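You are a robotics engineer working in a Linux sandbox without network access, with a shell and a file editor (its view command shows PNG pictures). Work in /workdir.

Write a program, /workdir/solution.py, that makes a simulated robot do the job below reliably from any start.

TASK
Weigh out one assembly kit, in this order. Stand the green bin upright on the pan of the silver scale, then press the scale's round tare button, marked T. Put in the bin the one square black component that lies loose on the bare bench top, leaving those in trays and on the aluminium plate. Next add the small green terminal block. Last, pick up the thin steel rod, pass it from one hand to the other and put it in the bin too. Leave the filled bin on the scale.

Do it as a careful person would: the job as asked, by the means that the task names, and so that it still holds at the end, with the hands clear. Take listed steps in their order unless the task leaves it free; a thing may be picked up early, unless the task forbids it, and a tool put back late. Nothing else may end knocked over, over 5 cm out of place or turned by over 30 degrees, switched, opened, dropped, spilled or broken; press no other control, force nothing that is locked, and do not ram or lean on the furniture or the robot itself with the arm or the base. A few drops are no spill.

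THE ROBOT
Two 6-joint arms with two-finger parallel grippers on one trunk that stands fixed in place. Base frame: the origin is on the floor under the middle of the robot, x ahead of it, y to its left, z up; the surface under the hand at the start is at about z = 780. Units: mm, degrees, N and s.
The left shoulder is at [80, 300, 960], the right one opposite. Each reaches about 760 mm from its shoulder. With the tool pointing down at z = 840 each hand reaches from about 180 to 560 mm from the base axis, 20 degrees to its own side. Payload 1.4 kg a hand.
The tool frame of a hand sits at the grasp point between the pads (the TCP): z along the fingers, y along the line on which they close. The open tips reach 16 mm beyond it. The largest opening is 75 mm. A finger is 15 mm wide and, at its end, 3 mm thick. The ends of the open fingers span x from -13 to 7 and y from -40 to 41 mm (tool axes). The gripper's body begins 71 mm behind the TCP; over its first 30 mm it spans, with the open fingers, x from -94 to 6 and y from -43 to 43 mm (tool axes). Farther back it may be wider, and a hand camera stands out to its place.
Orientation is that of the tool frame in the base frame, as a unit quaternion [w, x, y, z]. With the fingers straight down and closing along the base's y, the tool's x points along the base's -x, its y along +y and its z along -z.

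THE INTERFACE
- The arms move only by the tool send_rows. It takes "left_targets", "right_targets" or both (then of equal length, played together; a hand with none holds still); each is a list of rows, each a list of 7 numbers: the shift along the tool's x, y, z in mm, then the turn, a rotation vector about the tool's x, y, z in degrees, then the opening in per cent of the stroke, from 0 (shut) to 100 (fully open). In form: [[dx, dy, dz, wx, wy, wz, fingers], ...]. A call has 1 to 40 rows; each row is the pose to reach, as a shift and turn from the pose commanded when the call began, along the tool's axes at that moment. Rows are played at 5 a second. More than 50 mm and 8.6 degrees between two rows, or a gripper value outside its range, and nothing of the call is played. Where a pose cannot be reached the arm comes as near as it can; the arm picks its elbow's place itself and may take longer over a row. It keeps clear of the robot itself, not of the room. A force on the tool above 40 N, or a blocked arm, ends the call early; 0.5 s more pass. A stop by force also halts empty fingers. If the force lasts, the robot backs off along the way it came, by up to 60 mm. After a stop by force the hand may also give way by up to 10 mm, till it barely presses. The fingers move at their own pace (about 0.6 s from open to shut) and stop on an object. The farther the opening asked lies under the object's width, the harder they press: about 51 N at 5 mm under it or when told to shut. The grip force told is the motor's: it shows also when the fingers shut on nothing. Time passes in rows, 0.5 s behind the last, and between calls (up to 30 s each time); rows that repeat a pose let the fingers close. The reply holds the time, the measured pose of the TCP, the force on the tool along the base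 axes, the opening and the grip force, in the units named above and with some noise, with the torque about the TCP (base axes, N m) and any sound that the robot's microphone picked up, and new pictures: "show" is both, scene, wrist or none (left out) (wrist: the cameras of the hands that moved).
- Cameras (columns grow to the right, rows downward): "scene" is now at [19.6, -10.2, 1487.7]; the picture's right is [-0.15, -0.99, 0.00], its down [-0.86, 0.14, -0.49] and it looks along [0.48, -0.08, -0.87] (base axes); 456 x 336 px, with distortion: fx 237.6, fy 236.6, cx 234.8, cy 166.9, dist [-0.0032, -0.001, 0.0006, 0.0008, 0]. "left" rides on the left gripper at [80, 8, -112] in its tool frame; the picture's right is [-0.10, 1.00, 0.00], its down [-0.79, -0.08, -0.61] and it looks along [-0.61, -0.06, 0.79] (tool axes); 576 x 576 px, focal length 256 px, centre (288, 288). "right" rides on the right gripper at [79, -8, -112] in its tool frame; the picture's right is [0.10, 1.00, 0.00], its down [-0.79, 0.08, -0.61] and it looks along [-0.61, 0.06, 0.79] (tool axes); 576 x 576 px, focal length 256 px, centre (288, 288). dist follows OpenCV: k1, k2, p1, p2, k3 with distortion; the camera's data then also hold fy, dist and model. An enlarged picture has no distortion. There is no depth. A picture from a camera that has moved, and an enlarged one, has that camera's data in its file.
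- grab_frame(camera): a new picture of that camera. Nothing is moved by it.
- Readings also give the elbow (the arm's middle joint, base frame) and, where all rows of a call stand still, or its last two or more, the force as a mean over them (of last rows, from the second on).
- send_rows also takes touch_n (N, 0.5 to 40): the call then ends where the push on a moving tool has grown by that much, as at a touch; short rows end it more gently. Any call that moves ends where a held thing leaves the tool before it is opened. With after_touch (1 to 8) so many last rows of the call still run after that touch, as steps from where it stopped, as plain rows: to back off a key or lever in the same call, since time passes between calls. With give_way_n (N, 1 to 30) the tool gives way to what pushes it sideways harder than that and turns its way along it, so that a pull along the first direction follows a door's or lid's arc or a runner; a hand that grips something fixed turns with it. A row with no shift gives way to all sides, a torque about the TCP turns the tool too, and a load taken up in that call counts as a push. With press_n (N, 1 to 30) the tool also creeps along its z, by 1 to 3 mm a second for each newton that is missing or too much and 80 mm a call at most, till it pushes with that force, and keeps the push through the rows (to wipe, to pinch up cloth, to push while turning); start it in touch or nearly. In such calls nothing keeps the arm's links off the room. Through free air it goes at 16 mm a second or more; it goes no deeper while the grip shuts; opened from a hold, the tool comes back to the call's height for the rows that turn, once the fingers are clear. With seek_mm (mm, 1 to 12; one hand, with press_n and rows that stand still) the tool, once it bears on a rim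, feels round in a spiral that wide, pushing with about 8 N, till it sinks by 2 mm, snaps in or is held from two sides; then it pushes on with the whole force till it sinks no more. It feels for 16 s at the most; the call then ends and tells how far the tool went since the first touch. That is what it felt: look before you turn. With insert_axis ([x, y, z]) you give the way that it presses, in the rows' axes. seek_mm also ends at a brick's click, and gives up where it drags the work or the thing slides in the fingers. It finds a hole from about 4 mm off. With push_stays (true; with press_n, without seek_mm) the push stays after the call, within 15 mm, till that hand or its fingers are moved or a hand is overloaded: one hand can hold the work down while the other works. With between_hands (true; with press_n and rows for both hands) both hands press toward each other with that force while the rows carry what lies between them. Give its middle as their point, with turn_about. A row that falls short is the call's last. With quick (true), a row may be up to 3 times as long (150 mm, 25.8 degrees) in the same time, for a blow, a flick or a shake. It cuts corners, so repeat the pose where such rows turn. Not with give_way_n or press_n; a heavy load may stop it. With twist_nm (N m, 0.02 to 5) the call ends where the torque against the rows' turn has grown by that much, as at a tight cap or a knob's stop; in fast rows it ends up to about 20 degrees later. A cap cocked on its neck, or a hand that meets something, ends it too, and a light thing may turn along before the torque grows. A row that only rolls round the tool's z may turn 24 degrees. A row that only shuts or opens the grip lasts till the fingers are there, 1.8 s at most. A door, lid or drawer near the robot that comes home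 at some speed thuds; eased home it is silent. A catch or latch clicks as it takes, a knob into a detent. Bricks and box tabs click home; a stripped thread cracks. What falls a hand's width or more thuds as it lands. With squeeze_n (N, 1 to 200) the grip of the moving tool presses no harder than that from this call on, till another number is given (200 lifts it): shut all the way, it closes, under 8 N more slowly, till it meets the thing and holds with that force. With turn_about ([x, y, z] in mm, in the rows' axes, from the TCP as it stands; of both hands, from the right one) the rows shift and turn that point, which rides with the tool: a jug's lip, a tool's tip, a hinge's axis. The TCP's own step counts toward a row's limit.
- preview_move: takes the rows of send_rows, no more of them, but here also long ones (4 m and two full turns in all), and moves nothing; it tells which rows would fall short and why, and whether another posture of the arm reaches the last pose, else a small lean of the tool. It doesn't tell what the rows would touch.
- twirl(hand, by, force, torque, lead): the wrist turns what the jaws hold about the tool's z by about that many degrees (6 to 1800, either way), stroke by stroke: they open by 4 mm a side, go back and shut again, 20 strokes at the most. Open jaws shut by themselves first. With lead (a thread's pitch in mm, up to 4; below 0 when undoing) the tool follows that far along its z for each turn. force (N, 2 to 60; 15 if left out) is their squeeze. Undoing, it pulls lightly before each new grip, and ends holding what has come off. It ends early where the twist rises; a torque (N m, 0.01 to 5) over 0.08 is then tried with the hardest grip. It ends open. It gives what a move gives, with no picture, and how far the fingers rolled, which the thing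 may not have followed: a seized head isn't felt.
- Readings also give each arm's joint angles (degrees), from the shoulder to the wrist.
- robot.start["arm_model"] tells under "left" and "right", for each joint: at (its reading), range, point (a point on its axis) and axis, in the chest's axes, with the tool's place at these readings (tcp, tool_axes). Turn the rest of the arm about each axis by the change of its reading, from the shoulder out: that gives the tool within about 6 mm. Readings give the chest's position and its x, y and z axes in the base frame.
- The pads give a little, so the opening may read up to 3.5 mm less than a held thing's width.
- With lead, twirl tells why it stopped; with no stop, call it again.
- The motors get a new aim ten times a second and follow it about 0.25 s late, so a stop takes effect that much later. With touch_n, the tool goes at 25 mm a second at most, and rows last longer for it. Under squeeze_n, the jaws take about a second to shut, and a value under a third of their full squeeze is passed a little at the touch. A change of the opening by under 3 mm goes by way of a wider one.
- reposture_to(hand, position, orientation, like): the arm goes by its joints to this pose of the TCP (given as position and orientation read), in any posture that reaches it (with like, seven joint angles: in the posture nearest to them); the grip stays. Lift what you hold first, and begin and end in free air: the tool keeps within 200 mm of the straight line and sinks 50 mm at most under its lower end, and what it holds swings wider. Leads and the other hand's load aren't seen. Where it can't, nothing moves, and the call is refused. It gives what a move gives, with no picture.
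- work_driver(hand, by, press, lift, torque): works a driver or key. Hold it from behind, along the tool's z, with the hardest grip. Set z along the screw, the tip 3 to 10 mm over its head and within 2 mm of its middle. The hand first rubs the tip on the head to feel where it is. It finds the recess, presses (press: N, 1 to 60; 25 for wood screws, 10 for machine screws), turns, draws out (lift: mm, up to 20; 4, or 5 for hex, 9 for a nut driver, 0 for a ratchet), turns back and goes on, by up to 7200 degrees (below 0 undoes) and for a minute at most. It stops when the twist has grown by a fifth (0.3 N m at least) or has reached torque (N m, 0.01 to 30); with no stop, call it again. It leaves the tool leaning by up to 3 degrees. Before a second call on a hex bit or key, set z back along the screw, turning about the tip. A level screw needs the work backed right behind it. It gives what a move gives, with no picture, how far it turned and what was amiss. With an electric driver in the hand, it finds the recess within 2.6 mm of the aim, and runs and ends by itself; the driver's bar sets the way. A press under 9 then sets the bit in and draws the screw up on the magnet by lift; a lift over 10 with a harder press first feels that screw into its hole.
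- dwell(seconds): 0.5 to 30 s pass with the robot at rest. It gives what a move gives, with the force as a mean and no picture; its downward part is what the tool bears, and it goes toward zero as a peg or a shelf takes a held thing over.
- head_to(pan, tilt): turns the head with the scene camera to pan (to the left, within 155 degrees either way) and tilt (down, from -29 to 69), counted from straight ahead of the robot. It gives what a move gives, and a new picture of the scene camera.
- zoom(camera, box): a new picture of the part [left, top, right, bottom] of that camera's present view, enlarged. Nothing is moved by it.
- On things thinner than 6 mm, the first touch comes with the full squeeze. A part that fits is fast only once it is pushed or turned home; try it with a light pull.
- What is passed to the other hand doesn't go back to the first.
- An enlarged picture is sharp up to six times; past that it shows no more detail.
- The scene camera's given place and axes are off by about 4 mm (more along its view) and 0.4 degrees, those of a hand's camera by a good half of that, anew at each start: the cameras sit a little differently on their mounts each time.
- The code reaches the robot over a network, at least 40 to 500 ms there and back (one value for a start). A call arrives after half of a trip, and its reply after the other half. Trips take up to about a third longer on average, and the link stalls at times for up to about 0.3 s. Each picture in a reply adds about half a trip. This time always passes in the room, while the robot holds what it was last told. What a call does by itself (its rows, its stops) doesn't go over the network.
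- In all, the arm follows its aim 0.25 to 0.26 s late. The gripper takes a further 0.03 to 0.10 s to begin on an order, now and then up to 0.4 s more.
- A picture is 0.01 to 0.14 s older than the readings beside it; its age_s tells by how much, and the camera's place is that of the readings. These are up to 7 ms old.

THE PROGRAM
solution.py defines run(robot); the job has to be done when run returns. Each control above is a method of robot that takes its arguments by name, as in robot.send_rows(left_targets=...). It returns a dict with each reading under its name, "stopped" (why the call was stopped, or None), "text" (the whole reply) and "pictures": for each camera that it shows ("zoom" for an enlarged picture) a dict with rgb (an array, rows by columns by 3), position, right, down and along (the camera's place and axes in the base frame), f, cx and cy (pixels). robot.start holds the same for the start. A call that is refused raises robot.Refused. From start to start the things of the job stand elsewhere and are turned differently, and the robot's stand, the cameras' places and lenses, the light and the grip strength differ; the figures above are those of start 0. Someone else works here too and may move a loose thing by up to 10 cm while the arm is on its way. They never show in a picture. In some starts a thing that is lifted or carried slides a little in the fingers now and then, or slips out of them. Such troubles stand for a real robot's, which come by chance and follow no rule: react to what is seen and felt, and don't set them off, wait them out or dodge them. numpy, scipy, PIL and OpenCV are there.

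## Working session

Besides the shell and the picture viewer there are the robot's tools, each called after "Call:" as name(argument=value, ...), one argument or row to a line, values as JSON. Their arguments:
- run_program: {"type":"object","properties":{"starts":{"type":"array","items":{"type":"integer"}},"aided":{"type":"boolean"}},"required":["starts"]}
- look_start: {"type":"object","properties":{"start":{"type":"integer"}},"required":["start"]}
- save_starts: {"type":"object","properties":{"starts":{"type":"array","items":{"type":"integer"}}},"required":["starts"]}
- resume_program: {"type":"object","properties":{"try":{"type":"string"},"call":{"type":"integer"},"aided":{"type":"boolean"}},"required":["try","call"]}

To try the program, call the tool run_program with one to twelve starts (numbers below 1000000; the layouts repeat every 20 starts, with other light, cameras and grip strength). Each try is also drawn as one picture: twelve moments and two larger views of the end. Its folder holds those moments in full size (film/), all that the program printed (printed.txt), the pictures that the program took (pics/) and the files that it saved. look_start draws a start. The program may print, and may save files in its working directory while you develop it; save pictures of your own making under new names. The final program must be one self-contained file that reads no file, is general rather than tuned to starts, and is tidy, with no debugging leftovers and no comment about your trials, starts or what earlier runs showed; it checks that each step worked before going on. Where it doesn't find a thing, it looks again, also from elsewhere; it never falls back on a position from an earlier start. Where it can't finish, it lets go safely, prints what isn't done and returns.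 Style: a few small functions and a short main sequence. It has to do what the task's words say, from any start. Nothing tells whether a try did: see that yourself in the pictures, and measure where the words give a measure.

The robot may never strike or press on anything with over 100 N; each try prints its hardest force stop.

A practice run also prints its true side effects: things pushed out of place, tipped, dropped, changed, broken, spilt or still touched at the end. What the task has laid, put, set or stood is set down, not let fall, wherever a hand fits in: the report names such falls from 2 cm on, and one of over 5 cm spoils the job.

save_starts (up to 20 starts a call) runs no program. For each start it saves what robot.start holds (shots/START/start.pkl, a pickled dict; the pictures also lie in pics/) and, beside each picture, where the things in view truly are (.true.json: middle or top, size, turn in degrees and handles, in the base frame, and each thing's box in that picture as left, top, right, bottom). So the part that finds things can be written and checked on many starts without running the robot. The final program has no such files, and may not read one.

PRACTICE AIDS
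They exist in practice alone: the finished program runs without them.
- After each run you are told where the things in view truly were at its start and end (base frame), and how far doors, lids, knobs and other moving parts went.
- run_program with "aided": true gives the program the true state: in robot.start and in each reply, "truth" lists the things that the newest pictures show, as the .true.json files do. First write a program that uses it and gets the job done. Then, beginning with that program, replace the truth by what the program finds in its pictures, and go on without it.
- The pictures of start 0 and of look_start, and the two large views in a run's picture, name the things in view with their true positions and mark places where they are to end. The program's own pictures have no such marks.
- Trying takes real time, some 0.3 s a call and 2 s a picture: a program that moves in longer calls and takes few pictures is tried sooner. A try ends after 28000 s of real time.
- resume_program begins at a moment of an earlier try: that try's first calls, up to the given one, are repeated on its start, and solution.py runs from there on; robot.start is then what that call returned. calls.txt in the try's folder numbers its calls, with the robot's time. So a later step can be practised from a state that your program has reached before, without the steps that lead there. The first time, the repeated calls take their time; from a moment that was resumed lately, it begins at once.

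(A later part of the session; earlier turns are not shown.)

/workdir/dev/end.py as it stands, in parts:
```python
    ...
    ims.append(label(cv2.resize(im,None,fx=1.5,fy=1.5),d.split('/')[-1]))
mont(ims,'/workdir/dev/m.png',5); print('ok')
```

View /workdir/runs/015_start100/film.png

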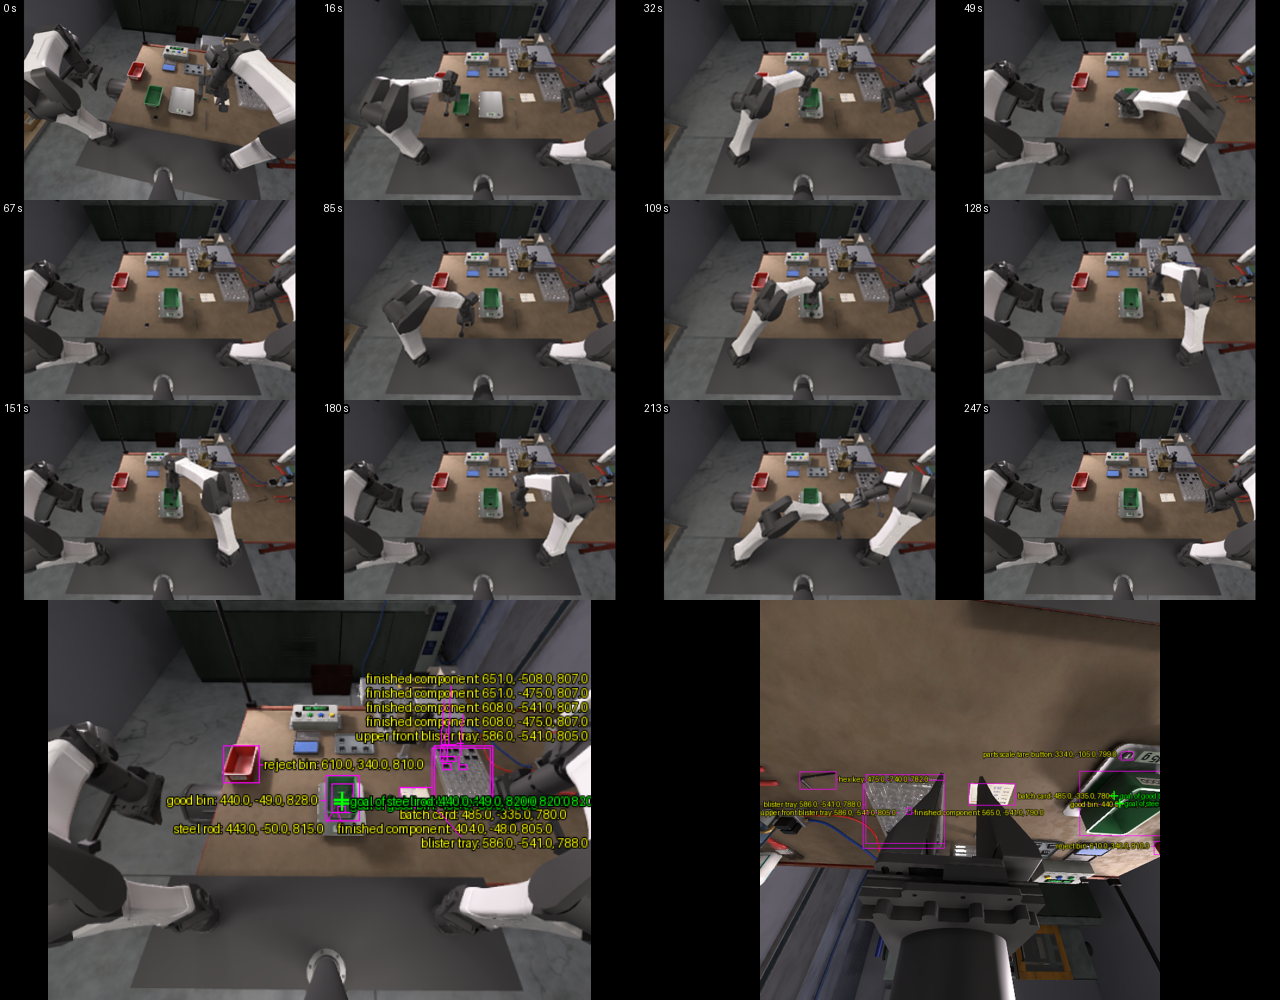

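Call:
run_program(
  starts=[102,103,105,106,107,108,109,110,116,214,325,436],
)

```text
start 102: the program ran to its end; ended at 353 s after 374 calls; force stops 0; side effects: none; picture: runs/016_start102/film.png
truly, at the start (base frame, mm): good bin middle [500.0, 250.0, 810.0], turned -90.0 degrees; parts scale pan top [538.0, 50.0, 798.0], turned -90.0 degrees; parts scale tare button middle [434.0, -5.0, 799.0], slid to -0.0 (shut 0.0, open 2.0); finished component middle [360.0, 210.0, 783.0], turned -90.0 degrees; terminal block middle [570.0, -110.0, 787.0], turned -90.0 degrees; steel rod middle [410.0, -120.0, 783.0], turned -90.0 degrees; batch card middle [585.0, -235.0, 780.0], turned -87.0 degrees; finished component middle [708.0, -375.0, 807.0], turned -89.0 degrees; upper front blister tray middle [687.0, -441.0, 805.0], turned -90.0 degrees; blister tray middle [687.0, -441.0, 788.0], turned -90.0 degrees; finished component middle [751.0, -375.0, 807.0], turned -90.0 degrees; finished component middle [751.0, -408.0, 807.0], turned -89.0 degrees; parts scale middle [520.0, 50.0, 789.0], turned -90.0 degrees; hex key middle [575.0, -640.0, 782.0], turned -75.0 degrees; finished component middle [794.0, -374.0, 807.0], turned -90.0 degrees; finished component middle [794.0, -407.0, 807.0], turned -89.0 degrees
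truly, at the end (base frame, mm): good bin middle [548.0, 54.0, 828.0], turned -88.0 degrees; parts scale pan top [538.0, 50.0, 798.0], turned -90.0 degrees; parts scale tare button middle [434.0, -5.0, 799.0], slid to -0.0 (shut 0.0, open 2.0); finished component middle [514.0, 39.0, 805.0], turned -91.0 degrees; terminal block middle [587.0, 66.0, 809.0], turned -83.0 degrees; steel rod middle [547.0, 51.0, 805.0], turned 64.0 degrees; batch card middle [585.0, -235.0, 780.0], turned -87.0 degrees; hex key middle [575.0, -640.0, 782.0], turned -75.0 degrees
truly, parts that move: parts scale tare button slides from 0 (shut) to 2 (open) mm: -0 at the start, -0 to 2 on the way, -0 at the end; second near bristle tuft turns from 0 (shut) to 50 (open) degrees: -0 at the start, -0 to -0 on the way, -0 at the end; second near bristle tips slides from 0 (shut) to 28 (open) mm: -0 at the start, -0 to -0 on the way, -0 at the end; first left bristle tuft turns from 0 (shut) to 50 (open) degrees: 0 at the start, 0 to 0 on the way, 0 at the end; first near bristle tips slides from 0 (shut) to 28 (open) mm: -0 at the start, -0 to -0 on the way, -0 at the end; first near bristle tuft turns from 0 (shut) to 50 (open) degrees: 0 at the start, 0 to 0 on the way, 0 at the end; first left bristle tips slides from 0 (shut) to 28 (open) mm: -0 at the start, -0 to -0 on the way, -0 at the end
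Trying again: the left hand does not see its target where it was.
Trying again: the fingers did not close on the steel rod.
The kit is weighed out.

start 103: the program ran to its end; ended at 334 s after 278 calls; force stops 0; side effects: none; picture: runs/016_start103/film.png
truly, at the start (base frame, mm): good bin middle [450.0, 250.0, 810.0], turned -90.0 degrees; parts scale pan top [488.0, 50.0, 798.0], turned -90.0 degrees; parts scale tare button middle [384.0, -5.0, 799.0], slid to -0.0 (shut 0.0, open 2.0); finished component middle [310.0, 210.0, 783.0], turned -90.0 degrees; terminal block middle [520.0, -110.0, 787.0], turned -90.0 degrees; steel rod middle [360.0, -120.0, 783.0], turned -90.0 degrees; batch card middle [535.0, -235.0, 780.0], turned -87.0 degrees; finished component middle [658.0, -375.0, 807.0], turned -89.0 degrees; upper front blister tray middle [637.0, -441.0, 805.0], turned -90.0 degrees; blister tray middle [637.0, -441.0, 788.0], turned -90.0 degrees; finished component middle [701.0, -375.0, 807.0], turned -90.0 degrees; finished component middle [701.0, -408.0, 807.0], turned -89.0 degrees; finished component middle [744.0, -374.0, 807.0], turned -90.0 degrees; parts scale middle [470.0, 50.0, 789.0], turned -90.0 degrees; finished component middle [744.0, -407.0, 807.0], turned -89.0 degrees; second near bristle tuft middle [764.0, -238.0, 895.0], turned to -0.0 degrees (shut 0.0, open 50.0)
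truly, at the end (base frame, mm): good bin middle [495.0, 58.0, 828.0], turned -91.0 degrees; parts scale pan top [488.0, 50.0, 798.0], turned -90.0 degrees; parts scale tare button middle [384.0, -5.0, 799.0], slid to -0.0 (shut 0.0, open 2.0); finished component middle [443.0, 33.0, 805.0], turned -100.0 degrees; terminal block middle [536.0, 78.0, 809.0], turned -34.0 degrees; steel rod middle [493.0, 54.0, 805.0], turned 57.0 degrees; hex key middle [525.0, -640.0, 782.0], turned -75.0 degrees; batch card middle [535.0, -235.0, 780.0], turned -87.0 degrees; finished component middle [615.0, -441.0, 790.0], turned -89.0 degrees; upper front blister tray middle [637.0, -441.0, 805.0], turned -90.0 degrees; blister tray middle [637.0, -441.0, 788.0], turned -90.0 degrees; finished component middle [658.0, -441.0, 807.0], turned -88.0 degrees; reject bin middle [660.0, 440.0, 810.0], turned -90.0 degrees; finished component middle [658.0, -375.0, 807.0], turned -89.0 degrees
truly, parts that move: parts scale tare button slides from 0 (shut) to 2 (open) mm: -0 at the start, -0 to 2 on the way, -0 at the end; second near bristle tuft turns from 0 (shut) to 50 (open) degrees: -0 at the start, -0 to -0 on the way, -0 at the end; second near bristle tips slides from 0 (shut) to 28 (open) mm: -0 at the start, -0 to -0 on the way, -0 at the end; first near bristle tuft turns from 0 (shut) to 50 (open) degrees: 0 at the start, 0 to 0 on the way, 0 at the end; first near bristle tips slides from 0 (shut) to 28 (open) mm: -0 at the start, -0 to -0 on the way, -0 at the end; first left bristle tuft turns from 0 (shut) to 50 (open) degrees: 0 at the start, 0 to 0 on the way, 0 at the end; first left bristle tips slides from 0 (shut) to 28 (open) mm: -0 at the start, -0 to -0 on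 the way, -0 at the end
The kit is weighed out.

start 105: the program ran to its end; ended at 231 s after 260 calls; force stops 0; side effects: none; picture: runs/016_start105/film.png
truly, at the start (base frame, mm): good bin middle [350.0, 100.0, 810.0], turned -90.0 degrees; parts scale pan top [388.0, -100.0, 798.0], turned -90.0 degrees; parts scale tare button middle [284.0, -155.0, 799.0], slid to -0.0 (shut 0.0, open 2.0); finished component middle [210.0, 60.0, 783.0], turned -90.0 degrees; terminal block middle [420.0, -260.0, 787.0], turned -90.0 degrees; steel rod middle [260.0, -270.0, 783.0], turned -90.0 degrees; parts scale middle [370.0, -100.0, 789.0], turned -90.0 degrees; batch card middle [435.0, -385.0, 780.0], turned -87.0 degrees; reject bin middle [560.0, 290.0, 810.0], turned -90.0 degrees; first near bristle tips middle [664.0, -356.0, 927.0], slid to -0.0 (shut 0.0, open 28.0); first near bristle tuft middle [664.0, -356.0, 895.0], turned to 0.0 degrees (shut 0.0, open 50.0); second near bristle tips middle [664.0, -388.0, 927.0], slid to -0.0 (shut 0.0, open 28.0); first left bristle tips middle [683.0, -331.0, 928.0], slid to -0.0 (shut 0.0, open 28.0); second near bristle tuft middle [664.0, -388.0, 895.0], turned to -0.0 degrees (shut 0.0, open 50.0); first left bristle tuft middle [683.0, -331.0, 896.0], turned to 0.0 degrees (shut 0.0, open 50.0); second left bristle tips middle [717.0, -335.0, 928.0], slid to -0.0 (shut 0.0, open 28.0)
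truly, at the end (base frame, mm): good bin middle [394.0, -95.0, 828.0], turned -90.0 degrees; parts scale pan top [388.0, -100.0, 798.0], turned -90.0 degrees; parts scale tare button middle [284.0, -155.0, 799.0], slid to -0.0 (shut 0.0, open 2.0); finished component middle [355.0, -95.0, 805.0], turned -90.0 degrees; terminal block middle [420.0, -101.0, 809.0], turned -90.0 degrees; steel rod middle [398.0, -98.0, 816.0], turned -92.0 degrees; batch card middle [435.0, -385.0, 780.0], turned -87.0 degrees; finished component middle [558.0, -525.0, 807.0], turned -89.0 degrees; finished component middle [515.0, -591.0, 790.0], turned -89.0 degrees; upper front blister tray middle [536.0, -591.0, 805.0], turned -90.0 degrees; reject bin middle [560.0, 290.0, 810.0], turned -90.0 degrees; blister tray middle [536.0, -591.0, 788.0], turned -90.0 degrees; finished component middle [558.0, -591.0, 807.0], turned -88.0 degrees; finished component middle [601.0, -525.0, 807.0], turned -90.0 degrees; parts scale middle [370.0, -100.0, 789.0], turned -90.0 degrees; finished component middle [601.0, -558.0, 807.0], turned -89.0 degrees
truly, parts that move: parts scale tare button slides from 0 (shut) to 2 (open) mm: -0 at the start, -0 to 2 on the way, -0 at the end; first near bristle tips slides from 0 (shut) to 28 (open) mm: -0 at the start, -0 to -0 on the way, -0 at the end; first near bristle tuft turns from 0 (shut) to 50 (open) degrees: 0 at the start, 0 to 0 on the way, 0 at the end; second near bristle tips slides from 0 (shut) to 28 (open) mm: -0 at the start, -0 to -0 on the way, -0 at the end; first left bristle tips slides from 0 (shut) to 28 (open) mm: -0 at the start, -0 to -0 on the way, -0 at the end; second near bristle tuft turns from 0 (shut) to 50 (open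) degrees: -0 at the start, -0 to -0 on the way, -0 at the end; first left bristle tuft turns from 0 (shut) to 50 (open) degrees: 0 at the start, 0 to 0 on the way, 0 at the end; second left bristle tips slides from 0 (shut) to 28 (open) mm: -0 at the start, -0 to -0 on the way, -0 at the end
The kit is weighed out.

start 106: the program ran to its end; ended at 246 s after 267 calls; force stops 0; side effects: none; picture: runs/016_start106/film.png
truly, at the start (base frame, mm): good bin middle [450.0, 200.0, 810.0], turned -90.0 degrees; parts scale pan top [488.0, 0.0, 798.0], turned -90.0 degrees; parts scale tare button middle [384.0, -55.0, 799.0], slid to -0.0 (shut 0.0, open 2.0); finished component middle [310.0, 160.0, 783.0], turned -90.0 degrees; terminal block middle [520.0, -160.0, 787.0], turned -90.0 degrees; steel rod middle [360.0, -170.0, 783.0], turned -90.0 degrees; parts scale middle [470.0, 0.0, 789.0], turned -90.0 degrees; batch card middle [535.0, -285.0, 780.0], turned -87.0 degrees
truly, at the end (base frame, mm): good bin middle [490.0, -3.0, 828.0], turned -91.0 degrees; parts scale pan top [488.0, 0.0, 798.0], turned -90.0 degrees; parts scale tare button middle [384.0, -55.0, 799.0], slid to -0.0 (shut 0.0, open 2.0); finished component middle [452.0, -2.0, 805.0], turned -91.0 degrees; terminal block middle [544.0, -3.0, 807.0], turned -94.0 degrees; steel rod middle [492.0, -2.0, 805.0], turned 59.0 degrees; batch card middle [535.0, -285.0, 780.0], turned -87.0 degrees; finished component middle [615.0, -491.0, 790.0], turned -89.0 degrees; upper front blister tray middle [636.0, -491.0, 805.0], turned -90.0 degrees; hex key middle [525.0, -690.0, 782.0], turned -75.0 degrees; blister tray middle [636.0, -491.0, 788.0],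 turned -90.0 degrees; finished component middle [658.0, -425.0, 807.0], turned -89.0 degrees; finished component middle [658.0, -491.0, 807.0], turned -88.0 degrees; reject bin middle [660.0, 390.0, 810.0], turned -90.0 degrees
truly, parts that move: parts scale tare button slides from 0 (shut) to 2 (open) mm: -0 at the start, -0 to 2 on the way, -0 at the end; first near bristle tips slides from 0 (shut) to 28 (open) mm: -0 at the start, -0 to -0 on the way, -0 at the end; first near bristle tuft turns from 0 (shut) to 50 (open) degrees: 0 at the start, 0 to 0 on the way, 0 at the end; first left bristle tuft turns from 0 (shut) to 50 (open) degrees: 0 at the start, 0 to 0 on the way, 0 at the end; first left bristle tips slides from 0 (shut) to 28 (open) mm: -0 at the start, -0 to -0 on the way, -0 at the end; second near bristle tips slides from 0 (shut) to 28 (open) mm: -0 at the start, -0 to -0 on the way, -0 at the end; second near bristle tuft turns from 0 (shut) to 50 (open) degrees: -0 at the start, -0 to -0 on the way, -0 at the end
The kit is weighed out.

start 107: the program ran to its end; ended at 270 s after 266 calls; force stops 0; side effects: none; picture: runs/016_start107/film.png
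truly, at the start (base frame, mm): good bin middle [500.0, 150.0, 810.0], turned -90.0 degrees; parts scale pan top [538.0, -50.0, 798.0], turned -90.0 degrees; parts scale tare button middle [434.0, -105.0, 799.0], slid to -0.0 (shut 0.0, open 2.0); finished component middle [360.0, 110.0, 783.0], turned -90.0 degrees; terminal block middle [570.0, -210.0, 787.0], turned -90.0 degrees; steel rod middle [410.0, -220.0, 783.0], turned -90.0 degrees; parts scale middle [520.0, -50.0, 789.0], turned -90.0 degrees; batch card middle [585.0, -335.0, 780.0], turned -87.0 degrees
truly, at the end (base frame, mm): good bin middle [547.0, -47.0, 828.0], turned -91.0 degrees; parts scale pan top [538.0, -50.0, 798.0], turned -90.0 degrees; parts scale tare button middle [434.0, -105.0, 799.0], slid to -0.0 (shut 0.0, open 2.0); finished component middle [520.0, -61.0, 805.0], turned -94.0 degrees; terminal block middle [602.0, -39.0, 807.0], turned -74.0 degrees; steel rod middle [551.0, -39.0, 805.0], turned 61.0 degrees; batch card middle [585.0, -335.0, 780.0], turned -87.0 degrees
truly, parts that move: parts scale tare button slides from 0 (shut) to 2 (open) mm: -0 at the start, -0 to 2 on the way, -0 at the end; first near bristle tuft turns from 0 (shut) to 50 (open) degrees: 0 at the start, 0 to 0 on the way, 0 at the end; first near bristle tips slides from 0 (shut) to 28 (open) mm: -0 at the start, -0 to -0 on the way, -0 at the end; first left bristle tuft turns from 0 (shut) to 50 (open) degrees: 0 at the start, 0 to 0 on the way, 0 at the end; first left bristle tips slides from 0 (shut) to 28 (open) mm: -0 at the start, -0 to -0 on the way, -0 at the end; second near bristle tips slides from 0 (shut) to 28 (open) mm: -0 at the start, -0 to -0 on the way, -0 at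 the end; second near bristle tuft turns from 0 (shut) to 50 (open) degrees: -0 at the start, -0 to -0 on the way, -0 at the end
The kit is weighed out.

start 108: the program ran to its end; ended at 308 s after 269 calls; force stops 0; side effects: none; picture: runs/016_start108/film.png
truly, at the start (base frame, mm): good bin middle [500.0, 200.0, 810.0], turned -90.0 degrees; parts scale pan top [538.0, 0.0, 798.0], turned -90.0 degrees; parts scale tare button middle [434.0, -55.0, 799.0], slid to -0.0 (shut 0.0, open 2.0); finished component middle [360.0, 160.0, 783.0], turned -90.0 degrees; terminal block middle [570.0, -160.0, 787.0], turned -90.0 degrees; steel rod middle [410.0, -170.0, 783.0], turned -90.0 degrees; batch card middle [585.0, -285.0, 780.0], turned -87.0 degrees; parts scale middle [520.0, 0.0, 789.0], turned -90.0 degrees; upper front blister tray middle [687.0, -491.0, 805.0], turned -90.0 degrees; blister tray middle [687.0, -491.0, 788.0], turned -90.0 degrees; second near bristle tuft middle [814.0, -288.0, 895.0], turned to -0.0 degrees (shut 0.0, open 50.0); second near bristle tips middle [814.0, -288.0, 927.0], slid to -0.0 (shut 0.0, open 28.0); first near bristle tuft middle [814.0, -256.0, 895.0], turned to 0.0 degrees (shut 0.0, open 50.0); first near bristle tips middle [814.0, -256.0, 927.0], slid to -0.0 (shut 0.0, open 28.0); finished component middle [751.0, -524.0, 807.0], turned -91.0 degrees; first left bristle tuft middle [833.0, -231.0, 896.0], turned to 0.0 degrees (shut 0.0, open 50.0)
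truly, at the end (base frame, mm): good bin middle [542.0, 2.0, 828.0], turned -91.0 degrees; parts scale pan top [538.0, 0.0, 798.0], turned -90.0 degrees; parts scale tare button middle [434.0, -55.0, 799.0], slid to -0.0 (shut 0.0, open 2.0); finished component middle [510.0, -14.0, 805.0], turned -88.0 degrees; terminal block middle [585.0, 19.0, 809.0], turned -29.0 degrees; steel rod middle [547.0, 9.0, 805.0], turned 61.0 degrees; batch card middle [585.0, -285.0, 780.0], turned -87.0 degrees
truly, parts that move: parts scale tare button slides from 0 (shut) to 2 (open) mm: -0 at the start, -0 to 2 on the way, -0 at the end; second near bristle tuft turns from 0 (shut) to 50 (open) degrees: -0 at the start, -0 to -0 on the way, -0 at the end; second near bristle tips slides from 0 (shut) to 28 (open) mm: -0 at the start, -0 to -0 on the way, -0 at the end; first near bristle tuft turns from 0 (shut) to 50 (open) degrees: 0 at the start, 0 to 0 on the way, 0 at the end; first near bristle tips slides from 0 (shut) to 28 (open) mm: -0 at the start, -0 to -0 on the way, -0 at the end; first left bristle tuft turns from 0 (shut) to 50 (open) degrees: 0 at the start, 0 to 0 on the way, 0 at the end; first left bristle tips slides from 0 (shut) to 28 (open) mm: -0 at the start, -0 to -0 on the way, -0 at the end
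The kit is weighed out.

start 109: the program ran to its end; ended at 240 s after 260 calls; force stops 0; side effects: none; picture: runs/016_start109/film.png
truly, at the start (base frame, mm): good bin middle [400.0, 200.0, 810.0], turned -90.0 degrees; parts scale pan top [438.0, 0.0, 798.0], turned -90.0 degrees; parts scale tare button middle [334.0, -55.0, 799.0], slid to -0.0 (shut 0.0, open 2.0); finished component middle [260.0, 160.0, 783.0], turned -90.0 degrees; terminal block middle [470.0, -160.0, 787.0], turned -90.0 degrees; steel rod middle [310.0, -170.0, 783.0], turned -90.0 degrees; parts scale middle [420.0, 0.0, 789.0], turned -90.0 degrees; batch card middle [485.0, -285.0, 780.0], turned -87.0 degrees
truly, at the end (base frame, mm): good bin middle [440.0, -2.0, 828.0], turned -90.0 degrees; parts scale pan top [438.0, 0.0, 798.0], turned -90.0 degrees; parts scale tare button middle [334.0, -55.0, 799.0], slid to -0.0 (shut 0.0, open 2.0); finished component middle [401.0, 2.0, 805.0], turned -90.0 degrees; terminal block middle [465.0, -3.0, 809.0], turned -87.0 degrees; steel rod middle [443.0, -1.0, 816.0], turned -93.0 degrees; batch card middle [485.0, -285.0, 780.0], turned -87.0 degrees; finished component middle [565.0, -491.0, 790.0], turned -89.0 degrees; upper front blister tray middle [586.0, -491.0, 805.0], turned -90.0 degrees; blister tray middle [586.0, -491.0, 788.0], turned -90.0 degrees; finished component middle [608.0, -425.0, 807.0], turned -89.0 degrees; finished component middle [608.0, -491.0, 807.0], turned -88.0 degrees; hex key middle [475.0, -690.0, 782.0], turned -75.0 degrees; reject bin middle [610.0, 390.0, 810.0], turned -90.0 degrees; finished component middle [651.0, -425.0, 807.0], turned -90.0 degrees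; finished component middle [651.0, -458.0, 807.0], turned -89.0 degrees
truly, parts that move: parts scale tare button slides from 0 (shut) to 2 (open) mm: -0 at the start, -0 to 2 on the way, -0 at the end; first near bristle tips slides from 0 (shut) to 28 (open) mm: -0 at the start, -0 to -0 on the way, -0 at the end; first near bristle tuft turns from 0 (shut) to 50 (open) degrees: 0 at the start, 0 to 0 on the way, 0 at the end; first left bristle tuft turns from 0 (shut) to 50 (open) degrees: 0 at the start, 0 to 0 on the way, 0 at the end; first left bristle tips slides from 0 (shut) to 28 (open) mm: -0 at the start, -0 to -0 on the way, -0 at the end; second near bristle tips slides from 0 (shut) to 28 (open) mm: -0 at the start, -0 to -0 on the way, -0 at the end; second near bristle tuft turns from 0 (shut) to 50 (open) degrees: -0 at the start, -0 to -0 on the way, -0 at the end
The kit is weighed out.

start 110: the program ran to its end; ended at 278 s after 266 calls; force stops 0; side effects: none; picture: runs/016_start110/film.png
truly, at the start (base frame, mm): good bin middle [450.0, 100.0, 810.0], turned -90.0 degrees; parts scale pan top [488.0, -100.0, 798.0], turned -90.0 degrees; parts scale tare button middle [384.0, -155.0, 799.0], slid to -0.0 (shut 0.0, open 2.0); finished component middle [310.0, 60.0, 783.0], turned -90.0 degrees; terminal block middle [520.0, -260.0, 787.0], turned -90.0 degrees; steel rod middle [360.0, -270.0, 783.0], turned -90.0 degrees; parts scale middle [470.0, -100.0, 789.0], turned -90.0 degrees; batch card middle [535.0, -385.0, 780.0], turned -87.0 degrees; reject bin middle [660.0, 290.0, 810.0], turned -90.0 degrees
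truly, at the end (base frame, mm): good bin middle [494.0, -103.0, 828.0], turned -89.0 degrees; parts scale pan top [488.0, -100.0, 798.0], turned -90.0 degrees; parts scale tare button middle [384.0, -155.0, 799.0], slid to -0.0 (shut 0.0, open 2.0); finished component middle [471.0, -107.0, 805.0], turned -84.0 degrees; terminal block middle [522.0, -107.0, 809.0], turned -90.0 degrees; steel rod middle [497.0, -96.0, 816.0], turned -93.0 degrees; batch card middle [535.0, -385.0, 780.0], turned -87.0 degrees; finished component middle [615.0, -591.0, 790.0], turned -89.0 degrees; parts scale middle [470.0, -100.0, 789.0], turned -90.0 degrees; finished component middle [658.0, -525.0, 807.0], turned -89.0 degrees; upper front blister tray middle [636.0, -591.0, 805.0], turned -90.0 degrees
truly, parts that move: parts scale tare button slides from 0 (shut) to 2 (open) mm: -0 at the start, -0 to 2 on the way, -0 at the end; first near bristle tuft turns from 0 (shut) to 50 (open) degrees: 0 at the start, 0 to 0 on the way, 0 at the end; first left bristle tuft turns from 0 (shut) to 50 (open) degrees: 0 at the start, 0 to 0 on the way, 0 at the end; first near bristle tips slides from 0 (shut) to 28 (open) mm: -0 at the start, -0 to -0 on the way, -0 at the end; first left bristle tips slides from 0 (shut) to 28 (open) mm: -0 at the start, -0 to -0 on the way, -0 at the end; second near bristle tuft turns from 0 (shut) to 50 (open) degrees: -0 at the start, -0 to -0 on the way, -0 at the end; second near bristle tips slides from 0 (shut) to 28 (open) mm: -0 at the start, -0 to -0 on the way, -0 at the end
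The kit is weighed out.

start 116: the program ran to its end; ended at 245 s after 264 calls; force stops 0; side effects: none; picture: runs/016_start116/film.png
truly, at the start (base frame, mm): good bin middle [500.0, 300.0, 810.0], turned -90.0 degrees; parts scale pan top [538.0, 100.0, 798.0], turned -90.0 degrees; parts scale tare button middle [434.0, 45.0, 799.0], slid to -0.0 (shut 0.0, open 2.0); finished component middle [360.0, 260.0, 783.0], turned -90.0 degrees; terminal block middle [570.0, -60.0, 787.0], turned -90.0 degrees; steel rod middle [410.0, -70.0, 783.0], turned -90.0 degrees; batch card middle [585.0, -185.0, 780.0], turned -87.0 degrees; finished component middle [665.0, -391.0, 790.0], turned -89.0 degrees; upper front blister tray middle [687.0, -391.0, 805.0], turned -90.0 degrees; blister tray middle [687.0, -391.0, 788.0], turned -90.0 degrees; finished component middle [708.0, -325.0, 807.0], turned -89.0 degrees; finished component middle [708.0, -391.0, 807.0], turned -88.0 degrees; hex key middle [575.0, -590.0, 782.0], turned -75.0 degrees; finished component middle [751.0, -325.0, 807.0], turned -90.0 degrees; finished component middle [751.0, -358.0, 807.0], turned -89.0 degrees; finished component middle [751.0, -358.0, 790.0], turned -92.0 degrees
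truly, at the end (base frame, mm): good bin middle [546.0, 105.0, 828.0], turned -90.0 degrees; parts scale pan top [538.0, 100.0, 798.0], turned -90.0 degrees; parts scale tare button middle [434.0, 45.0, 799.0], slid to -0.0 (shut 0.0, open 2.0); finished component middle [507.0, 104.0, 805.0], turned -90.0 degrees; terminal block middle [562.0, 119.0, 809.0], turned -92.0 degrees; steel rod middle [543.0, 105.0, 805.0], turned 56.0 degrees; hex key middle [575.0, -590.0, 782.0], turned -75.0 degrees; finished component middle [665.0, -391.0, 790.0], turned -89.0 degrees
truly, parts that move: parts scale tare button slides from 0 (shut) to 2 (open) mm: -0 at the start, -0 to 1.9 on the way, -0 at the end; first near bristle tuft turns from 0 (shut) to 50 (open) degrees: 0 at the start, 0 to 0 on the way, 0 at the end; first near bristle tips slides from 0 (shut) to 28 (open) mm: -0 at the start, -0 to -0 on the way, -0 at the end; first left bristle tuft turns from 0 (shut) to 50 (open) degrees: 0 at the start, 0 to 0 on the way, 0 at the end; first left bristle tips slides from 0 (shut) to 28 (open) mm: -0 at the start, -0 to -0 on the way, -0 at the end; second near bristle tips slides from 0 (shut) to 28 (open) mm: -0 at the start, -0 to -0 on the way, -0 at the end; second near bristle tuft turns from 0 (shut) to 50 (open) degrees: -0 at the start, -0 to -0 on the way, -0 at the end
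The kit is weighed out.

start 214: the program ran to its end; ended at 333 s after 278 calls; force stops 0; side effects: none; picture: runs/016_start214/film.png
truly, at the start (base frame, mm): good bin middle [500.0, 150.0, 810.0], turned -90.0 degrees; parts scale pan top [538.0, -50.0, 798.0], turned -90.0 degrees; parts scale tare button middle [434.0, -105.0, 799.0], slid to -0.0 (shut 0.0, open 2.0); finished component middle [360.0, 110.0, 783.0], turned -90.0 degrees; terminal block middle [570.0, -210.0, 787.0], turned -90.0 degrees; steel rod middle [410.0, -220.0, 783.0], turned -90.0 degrees; parts scale middle [520.0, -50.0, 789.0], turned -90.0 degrees
truly, at the end (base frame, mm): good bin middle [546.0, -52.0, 828.0], turned -89.0 degrees; parts scale pan top [538.0, -50.0, 798.0], turned -90.0 degrees; parts scale tare button middle [434.0, -105.0, 799.0], slid to -0.0 (shut 0.0, open 2.0); finished component middle [521.0, -69.0, 805.0], turned -89.0 degrees; terminal block middle [580.0, -45.0, 809.0], turned -33.0 degrees; steel rod middle [549.0, -52.0, 805.0], turned 60.0 degrees; batch card middle [585.0, -335.0, 780.0], turned -87.0 degrees
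truly, parts that move: parts scale tare button slides from 0 (shut) to 2 (open) mm: -0 at the start, -0 to 2 on the way, -0 at the end; first near bristle tuft turns from 0 (shut) to 50 (open) degrees: 0 at the start, 0 to 0 on the way, 0 at the end; first near bristle tips slides from 0 (shut) to 28 (open) mm: -0 at the start, -0 to -0 on the way, -0 at the end; first left bristle tuft turns from 0 (shut) to 50 (open) degrees: 0 at the start, 0 to 0 on the way, 0 at the end; first left bristle tips slides from 0 (shut) to 28 (open) mm: -0 at the start, -0 to -0 on the way, -0 at the end; second near bristle tips slides from 0 (shut) to 28 (open) mm: -0 at the start, -0 to -0 on the way, -0 at the end; second near bristle tuft turns from 0 (shut) to 50 (open) degrees: -0 at the start, -0 to -0 on the way, -0 at the end
Trying again: the left hand does not see its target where it was.
The kit is weighed out.

start 325: the program ran to its end; ended at 298 s after 257 calls; force stops 0; side effects: none; picture: runs/016_start325/film.png
truly, at the start (base frame, mm): good bin middle [350.0, 100.0, 810.0], turned -90.0 degrees; parts scale pan top [388.0, -100.0, 798.0], turned -90.0 degrees; parts scale tare button middle [284.0, -155.0, 799.0], slid to -0.0 (shut 0.0, open 2.0); finished component middle [210.0, 60.0, 783.0], turned -90.0 degrees; terminal block middle [420.0, -260.0, 787.0], turned -90.0 degrees; steel rod middle [260.0, -270.0, 783.0], turned -90.0 degrees; parts scale middle [370.0, -100.0, 789.0], turned -90.0 degrees; batch card middle [435.0, -385.0, 780.0], turned -87.0 degrees; reject bin middle [560.0, 290.0, 810.0], turned -90.0 degrees; first near bristle tips middle [664.0, -356.0, 927.0], slid to -0.0 (shut 0.0, open 28.0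); first left bristle tips middle [683.0, -331.0, 928.0], slid to -0.0 (shut 0.0, open 28.0); first left bristle tuft middle [683.0, -331.0, 896.0], turned to 0.0 degrees (shut 0.0, open 50.0); second left bristle tips middle [717.0, -335.0, 928.0], slid to -0.0 (shut 0.0, open 28.0); raw component middle [668.0, -217.0, 787.0], turned -83.0 degrees; raw component middle [668.0, -165.0, 787.0], turned -89.0 degrees; second left bristle tuft middle [717.0, -335.0, 896.0], turned to 0.0 degrees (shut 0.0, open 50.0)
truly, at the end (base frame, mm): good bin middle [395.0, -104.0, 828.0], turned -90.0 degrees; parts scale pan top [388.0, -100.0, 798.0], turned -90.0 degrees; parts scale tare button middle [284.0, -155.0, 799.0], slid to -0.0 (shut 0.0, open 2.0); finished component middle [358.0, -104.0, 805.0], turned -91.0 degrees; terminal block middle [425.0, -107.0, 809.0], turned -91.0 degrees; steel rod middle [397.0, -106.0, 815.0], turned -36.0 degrees; batch card middle [435.0, -385.0, 780.0], turned -87.0 degrees; finished component middle [558.0, -525.0, 807.0], turned -89.0 degrees; finished component middle [515.0, -591.0, 790.0], turned -89.0 degrees; upper front blister tray middle [536.0, -591.0, 805.0], turned -90.0 degrees; blister tray middle [536.0, -591.0, 788.0], turned -90.0 degrees; reject bin middle [560.0, 290.0, 810.0], turned -90.0 degrees; finished component middle [558.0, -591.0, 807.0], turned -88.0 degrees; finished component middle [601.0, -525.0, 807.0], turned -90.0 degrees; parts scale middle [370.0, -100.0, 789.0], turned -90.0 degrees; second near bristle tips middle [664.0, -388.0, 927.0], slid to -0.0 (shut 0.0, open 28.0)
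truly, parts that move: parts scale tare button slides from 0 (shut) to 2 (open) mm: -0 at the start, -0 to 2 on the way, -0 at the end; first near bristle tips slides from 0 (shut) to 28 (open) mm: -0 at the start, -0 to -0 on the way, -0 at the end; first left bristle tips slides from 0 (shut) to 28 (open) mm: -0 at the start, -0 to -0 on the way, -0 at the end; first left bristle tuft turns from 0 (shut) to 50 (open) degrees: 0 at the start, 0 to 0 on the way, 0 at the end; second left bristle tips slides from 0 (shut) to 28 (open) mm: -0 at the start, -0 to -0 on the way, -0 at the end; second left bristle tuft turns from 0 (shut) to 50 (open) degrees: 0 at the start, 0 to 0 on the way, 0 at the end; second near bristle tips slides from 0 (shut) to 28 (open) mm: -0 at the start, -0 to -0 on the way, -0 at the end; first near bristle tuft turns from 0 (shut) to 50 (open) degrees: 0 at the start, 0 to 0 on the way, 0 at the end
The kit is weighed out.

start 436: the program ran to its end; ended at 291 s after 282 calls; force stops 0; side effects: none; picture: runs/016_start436/film.png
truly, at the start (base frame, mm): good bin middle [500.0, 300.0, 810.0], turned -90.0 degrees; parts scale pan top [538.0, 100.0, 798.0], turned -90.0 degrees; parts scale tare button middle [434.0, 45.0, 799.0], slid to -0.0 (shut 0.0, open 2.0); finished component middle [360.0, 260.0, 783.0], turned -90.0 degrees; terminal block middle [570.0, -60.0, 787.0], turned -90.0 degrees; steel rod middle [410.0, -70.0, 783.0], turned -90.0 degrees; batch card middle [585.0, -185.0, 780.0], turned -87.0 degrees; finished component middle [665.0, -391.0, 790.0], turned -89.0 degrees; upper front blister tray middle [687.0, -391.0, 805.0], turned -90.0 degrees; blister tray middle [687.0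, -391.0, 788.0], turned -90.0 degrees; finished component middle [708.0, -325.0, 807.0], turned -89.0 degrees; finished component middle [708.0, -391.0, 807.0], turned -88.0 degrees; finished component middle [751.0, -325.0, 807.0], turned -90.0 degrees; hex key middle [575.0, -590.0, 782.0], turned -75.0 degrees; finished component middle [751.0, -358.0, 807.0], turned -89.0 degrees; finished component middle [751.0, -358.0, 790.0], turned -92.0 degrees
truly, at the end (base frame, mm): good bin middle [544.0, 105.0, 828.0], turned -90.0 degrees; parts scale pan top [538.0, 100.0, 798.0], turned -90.0 degrees; parts scale tare button middle [434.0, 45.0, 799.0], slid to -0.0 (shut 0.0, open 2.0); finished component middle [508.0, 107.0, 805.0], turned -92.0 degrees; terminal block middle [554.0, 114.0, 809.0], turned -88.0 degrees; steel rod middle [540.0, 106.0, 817.0], turned 57.0 degrees; hex key middle [575.0, -590.0, 782.0], turned -75.0 degrees; finished component middle [665.0, -391.0, 790.0], turned -89.0 degrees
truly, parts that move: parts scale tare button slides from 0 (shut) to 2 (open) mm: -0 at the start, -0 to 2 on the way, -0 at the end; first near bristle tuft turns from 0 (shut) to 50 (open) degrees: 0 at the start, 0 to 0 on the way, 0 at the end; first near bristle tips slides from 0 (shut) to 28 (open) mm: -0 at the start, -0 to -0 on the way, -0 at the end; first left bristle tuft turns from 0 (shut) to 50 (open) degrees: 0 at the start, 0 to 0 on the way, 0 at the end; first left bristle tips slides from 0 (shut) to 28 (open) mm: -0 at the start, -0 to -0 on the way, -0 at the end; second near bristle tips slides from 0 (shut) to 28 (open) mm: -0 at the start, -0 to -0 on the way, -0 at the end; second near bristle tuft turns from 0 (shut) to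 50 (open) degrees: -0 at the start, -0 to -0 on the way, -0 at the end
The kit is weighed out.
```

```bash
cd /workdir && ls runs/016_start102/pics | grep png | tr '\n' ' ' | cut -c1-1900; echo; head -c 700 runs/016_start102/calls.txt; cat > dev/last.py <<'E'
import sys,glob,cv2,numpy as np
ims=[]
for d in sorted(sum([glob.glob('/workdir/runs/'+a) for a in sys.argv[1:]],[])):
    f=sorted(glob.glob(d+'/pics/*.png'))[-1]; im=cv2.imread(f); h,w=im.shape[:2]
    im=np.ascontiguousarray((255*(im[:,w//2-110:w//2+110]/255.)**.7).astype(np.uint8))
    cv2.putText(im,d.split('start')[-1],(3,16),0,.6,(0,255,255),2); ims.append(im)
n=7 if len(ims)>12 else 6
while len(ims)%n: ims.append(0*ims[0])
cv2.imwrite('/workdir/dev/m.png',np.vstack([np.hstack(ims[i:i+n]) for i in range(0,len(ims),n)]))
E
python3 dev/last.py '015_*' '016_*'
```

```text
000_left.png 000_right.png 000_scene.png 006_scene.png 007_zoom.png 008_zoom.png 009_zoom.png 010_zoom.png 011_zoom.png 012_zoom.png 017_left.png 019_left.png 024_zoom.png 025_zoom.png 026_zoom.png 027_zoom.png 032_left.png 034_left.png 063_zoom.png 064_zoom.png 065_zoom.png 066_zoom.png 067_zoom.png 068_zoom.png 069_zoom.png 070_zoom.png 075_right.png 077_right.png 093_zoom.png 094_zoom.png 095_zoom.png 096_zoom.png 097_zoom.png 098_zoom.png 099_zoom.png 100_zoom.png 101_zoom.png 102_zoom.png 103_zoom.png 104_zoom.png 105_zoom.png 110_left.png 112_left.png 122_left.png 135_left.png 143_left.png 146_left.png 169_zoom.png 170_zoom.png 171_zoom.png 172_zoom.png 173_zoom.png 174_zoom.png 175_zoom.png 176_zoom.png 177_zoom.png 178_zoom.png 179_zoom.png 180_zoom.png 186_right.png 188_right.png 197_right.png 212_right.png 221_right.png 223_right.png 242_zoom.png 243_zoom.png 244_zoom.png 245_zoom.png 246_zoom.png 247_zoom.png 248_zoom.png 249_zoom.png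 250_zoom.png 251_zoom.png 252_zoom.png 253_zoom.png 259_right.png 261_right.png 272_right.png 287_left.png 288_zoom.png 290_left.png 291_zoom.png 323_zoom.png 324_zoom.png 325_zoom.png 326_zoom.png 327_zoom.png 328_zoom.png 329_zoom.png 334_right.png 336_right.png 348_right.png 363_left.png 364_zoom.png 366_left.png 367_zoom.png 369_left.png 370_zoom.png 389_left.png 391_left.png 409_zoom.png 410_zoom.png 411_zoom.png 412_zoom.png 413_zoom.png 

1 1.2 s send_rows
2 2.4 s send_rows
3 3.2 s send_rows
4 5.5 s send_rows
5 6.6 s head_to
6 6.8 s zoom
7 7.0 s zoom
8 7.1 s zoom
9 7.2 s zoom
10 7.4 s zoom
11 7.6 s zoom
12 10.2 s send_rows
13 11.2 s send_rows
14 12.0 s send_rows
15 12.1 s grab_frame
16 15.0 s send_rows
17 15.1 s grab_frame
18 18.0 s send_rows
19 18.8 s send_rows
20 21.1 s send_rows
21 21.2 s zoom
22 21.4 s zoom
23 21.5 s zoom
24 21.7 s zoom
25 24.0 s send_rows
26 25.0 s send_rows
27 25.8 s send_rows
28 25.9 s grab_frame
29 27.6 s send_rows
30 27.6 s grab_frame
31 29.2 s send_rows
32 30.2 s send_rows
33 31.0 s send_rows
34 32.0 s send_rows
35 33.0 s send_rows
36 33.8 s send_rows
37 34.5 s send_rows
38 35.3 s send_rows
39 36.9 
```

View /workdir/dev/m.png

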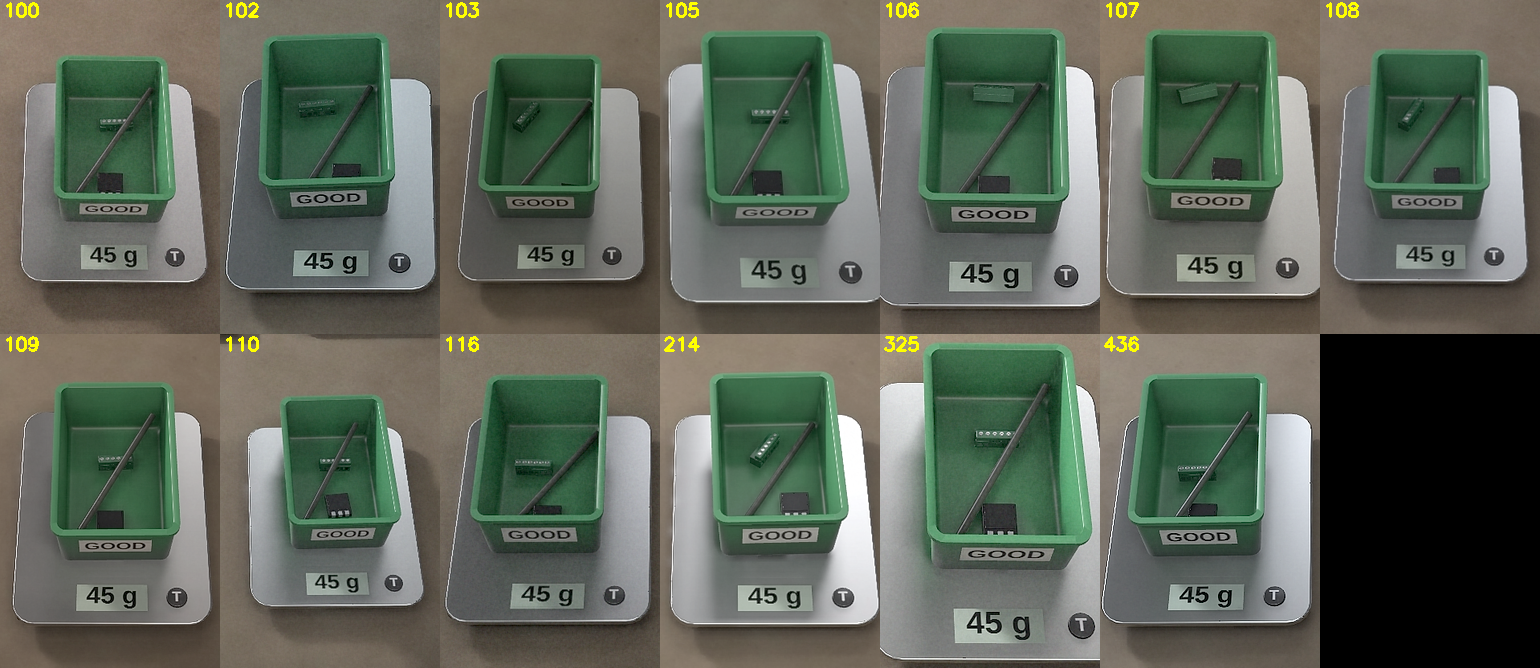

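```bash
cd /workdir && ls runs/016_start214/pics | grep png | head -22 | tr '\n' ' '; cat > dev/pp.py <<'E'
import sys,glob,cv2,numpy as np
ims=[]
for a in sys.argv[2:]:
    r,i=a.split(':'); f=glob.glob('/workdir/runs/%s/pics/%03d_*.png'%(r.replace('/','_start'),int(i)))[0]; im=cv2.imread(f)
    if 'zoom' not in f: im=im[:400,88:488]
    elif im.shape[0]!=im.shape[1]: im=im[:,60:396]
    im=cv2.resize((255*(im/255.)**.7).astype(np.uint8),(300,300),interpolation=cv2.INTER_AREA)
    cv2.putText(im,a,(3,16),0,.6,(0,255,255),2); ims.append(im)
n=int(sys.argv[1])
while len(ims)%n: ims.append(0*ims[0])
cv2.imwrite('/workdir/dev/m.png',np.vstack([np.hstack(ims[i:i+n]) for i in range(0,len(ims),n)]))
E
python3 dev/pp.py 5 016/102:{287,288,290,291,19} 016/102:{366,367,369,370} 016/214:19
```

```text
000_left.png 000_right.png 000_scene.png 003_scene.png 004_zoom.png 005_zoom.png 006_zoom.png 007_zoom.png 008_zoom.png 009_zoom.png 010_zoom.png 015_left.png 017_left.png 051_zoom.png 052_zoom.png 053_zoom.png 054_zoom.png 055_zoom.png 056_zoom.png 057_zoom.png 058_zoom.png 063_right.png Traceback (most recent call last):
  File "/workdir/dev/pp.py", line 4, in <module>
    r,i=a.split(':'); f=glob.glob('/workdir/runs/%s/pics/%03d_*.png'%(r.replace('/','_start'),int(i)))[0]; im=cv2.imread(f)
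                        ~~~~~~~~~~~~~~~~~~~~~~~~~~~~~~~~~~~~~~~~~~~~~~~~~~~~~~~~~~~~~~~~~~~~~~~~~~~~~~^^^
IndexError: list index out of range
```

View /workdir/dev/m.png

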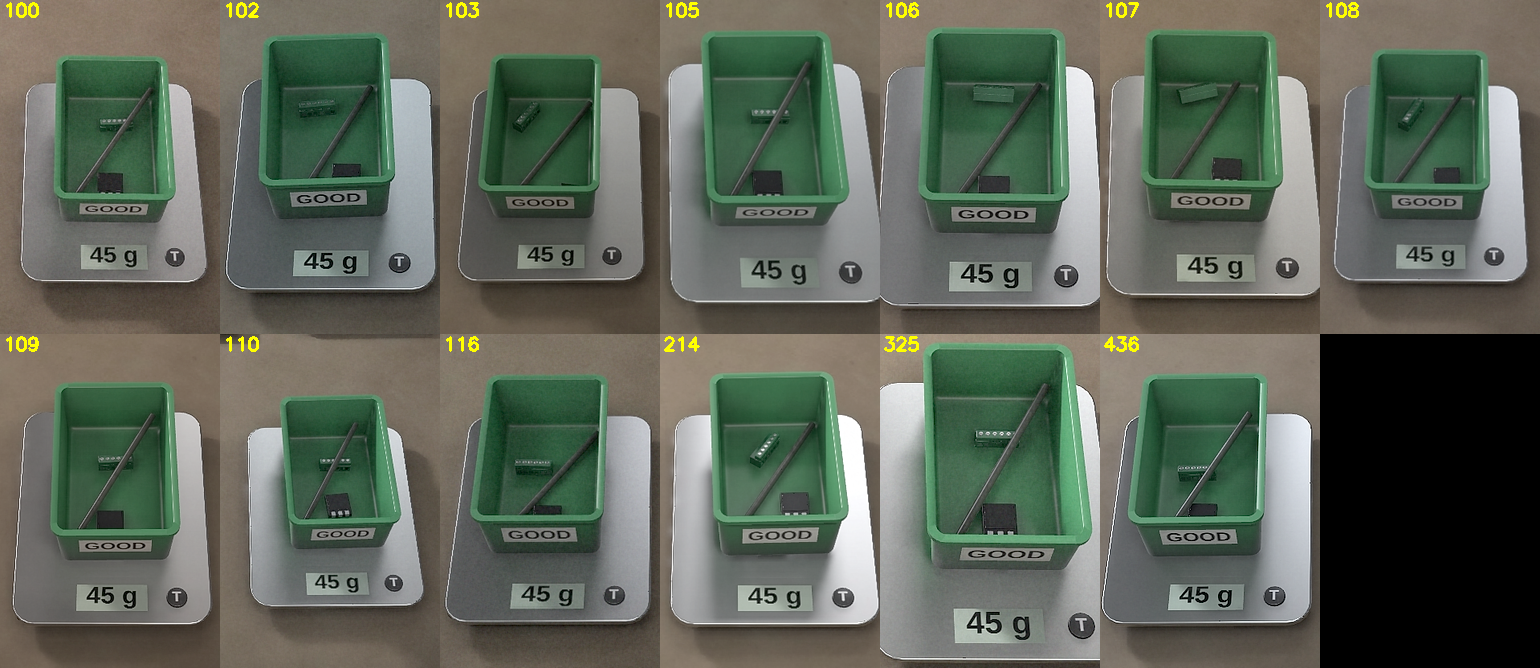

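```bash
cd /workdir && ls runs/016_start214/pics | grep png | sed 's/.png//' | sed -n '22,58p' | tr '\n' ' '
```

```text
063_right 065_right 085_zoom 086_zoom 087_zoom 088_zoom 089_zoom 090_zoom 091_zoom 092_zoom 093_zoom 094_zoom 095_zoom 097_zoom 102_left 107_zoom 108_zoom 109_zoom 110_zoom 111_zoom 112_zoom 113_zoom 118_left 120_left 130_left 139_left 141_left 165_zoom 166_zoom 167_zoom 168_zoom 169_zoom 170_zoom 171_zoom 172_zoom 173_zoom 174_zoom 
```

```bash
cd /workdir && python3 dev/pp.py 5 016/102:{290,291,369,370} 016/214:102 016/102:{9,26} 016/214:{95,97,112}
```

```text
(no output)
```

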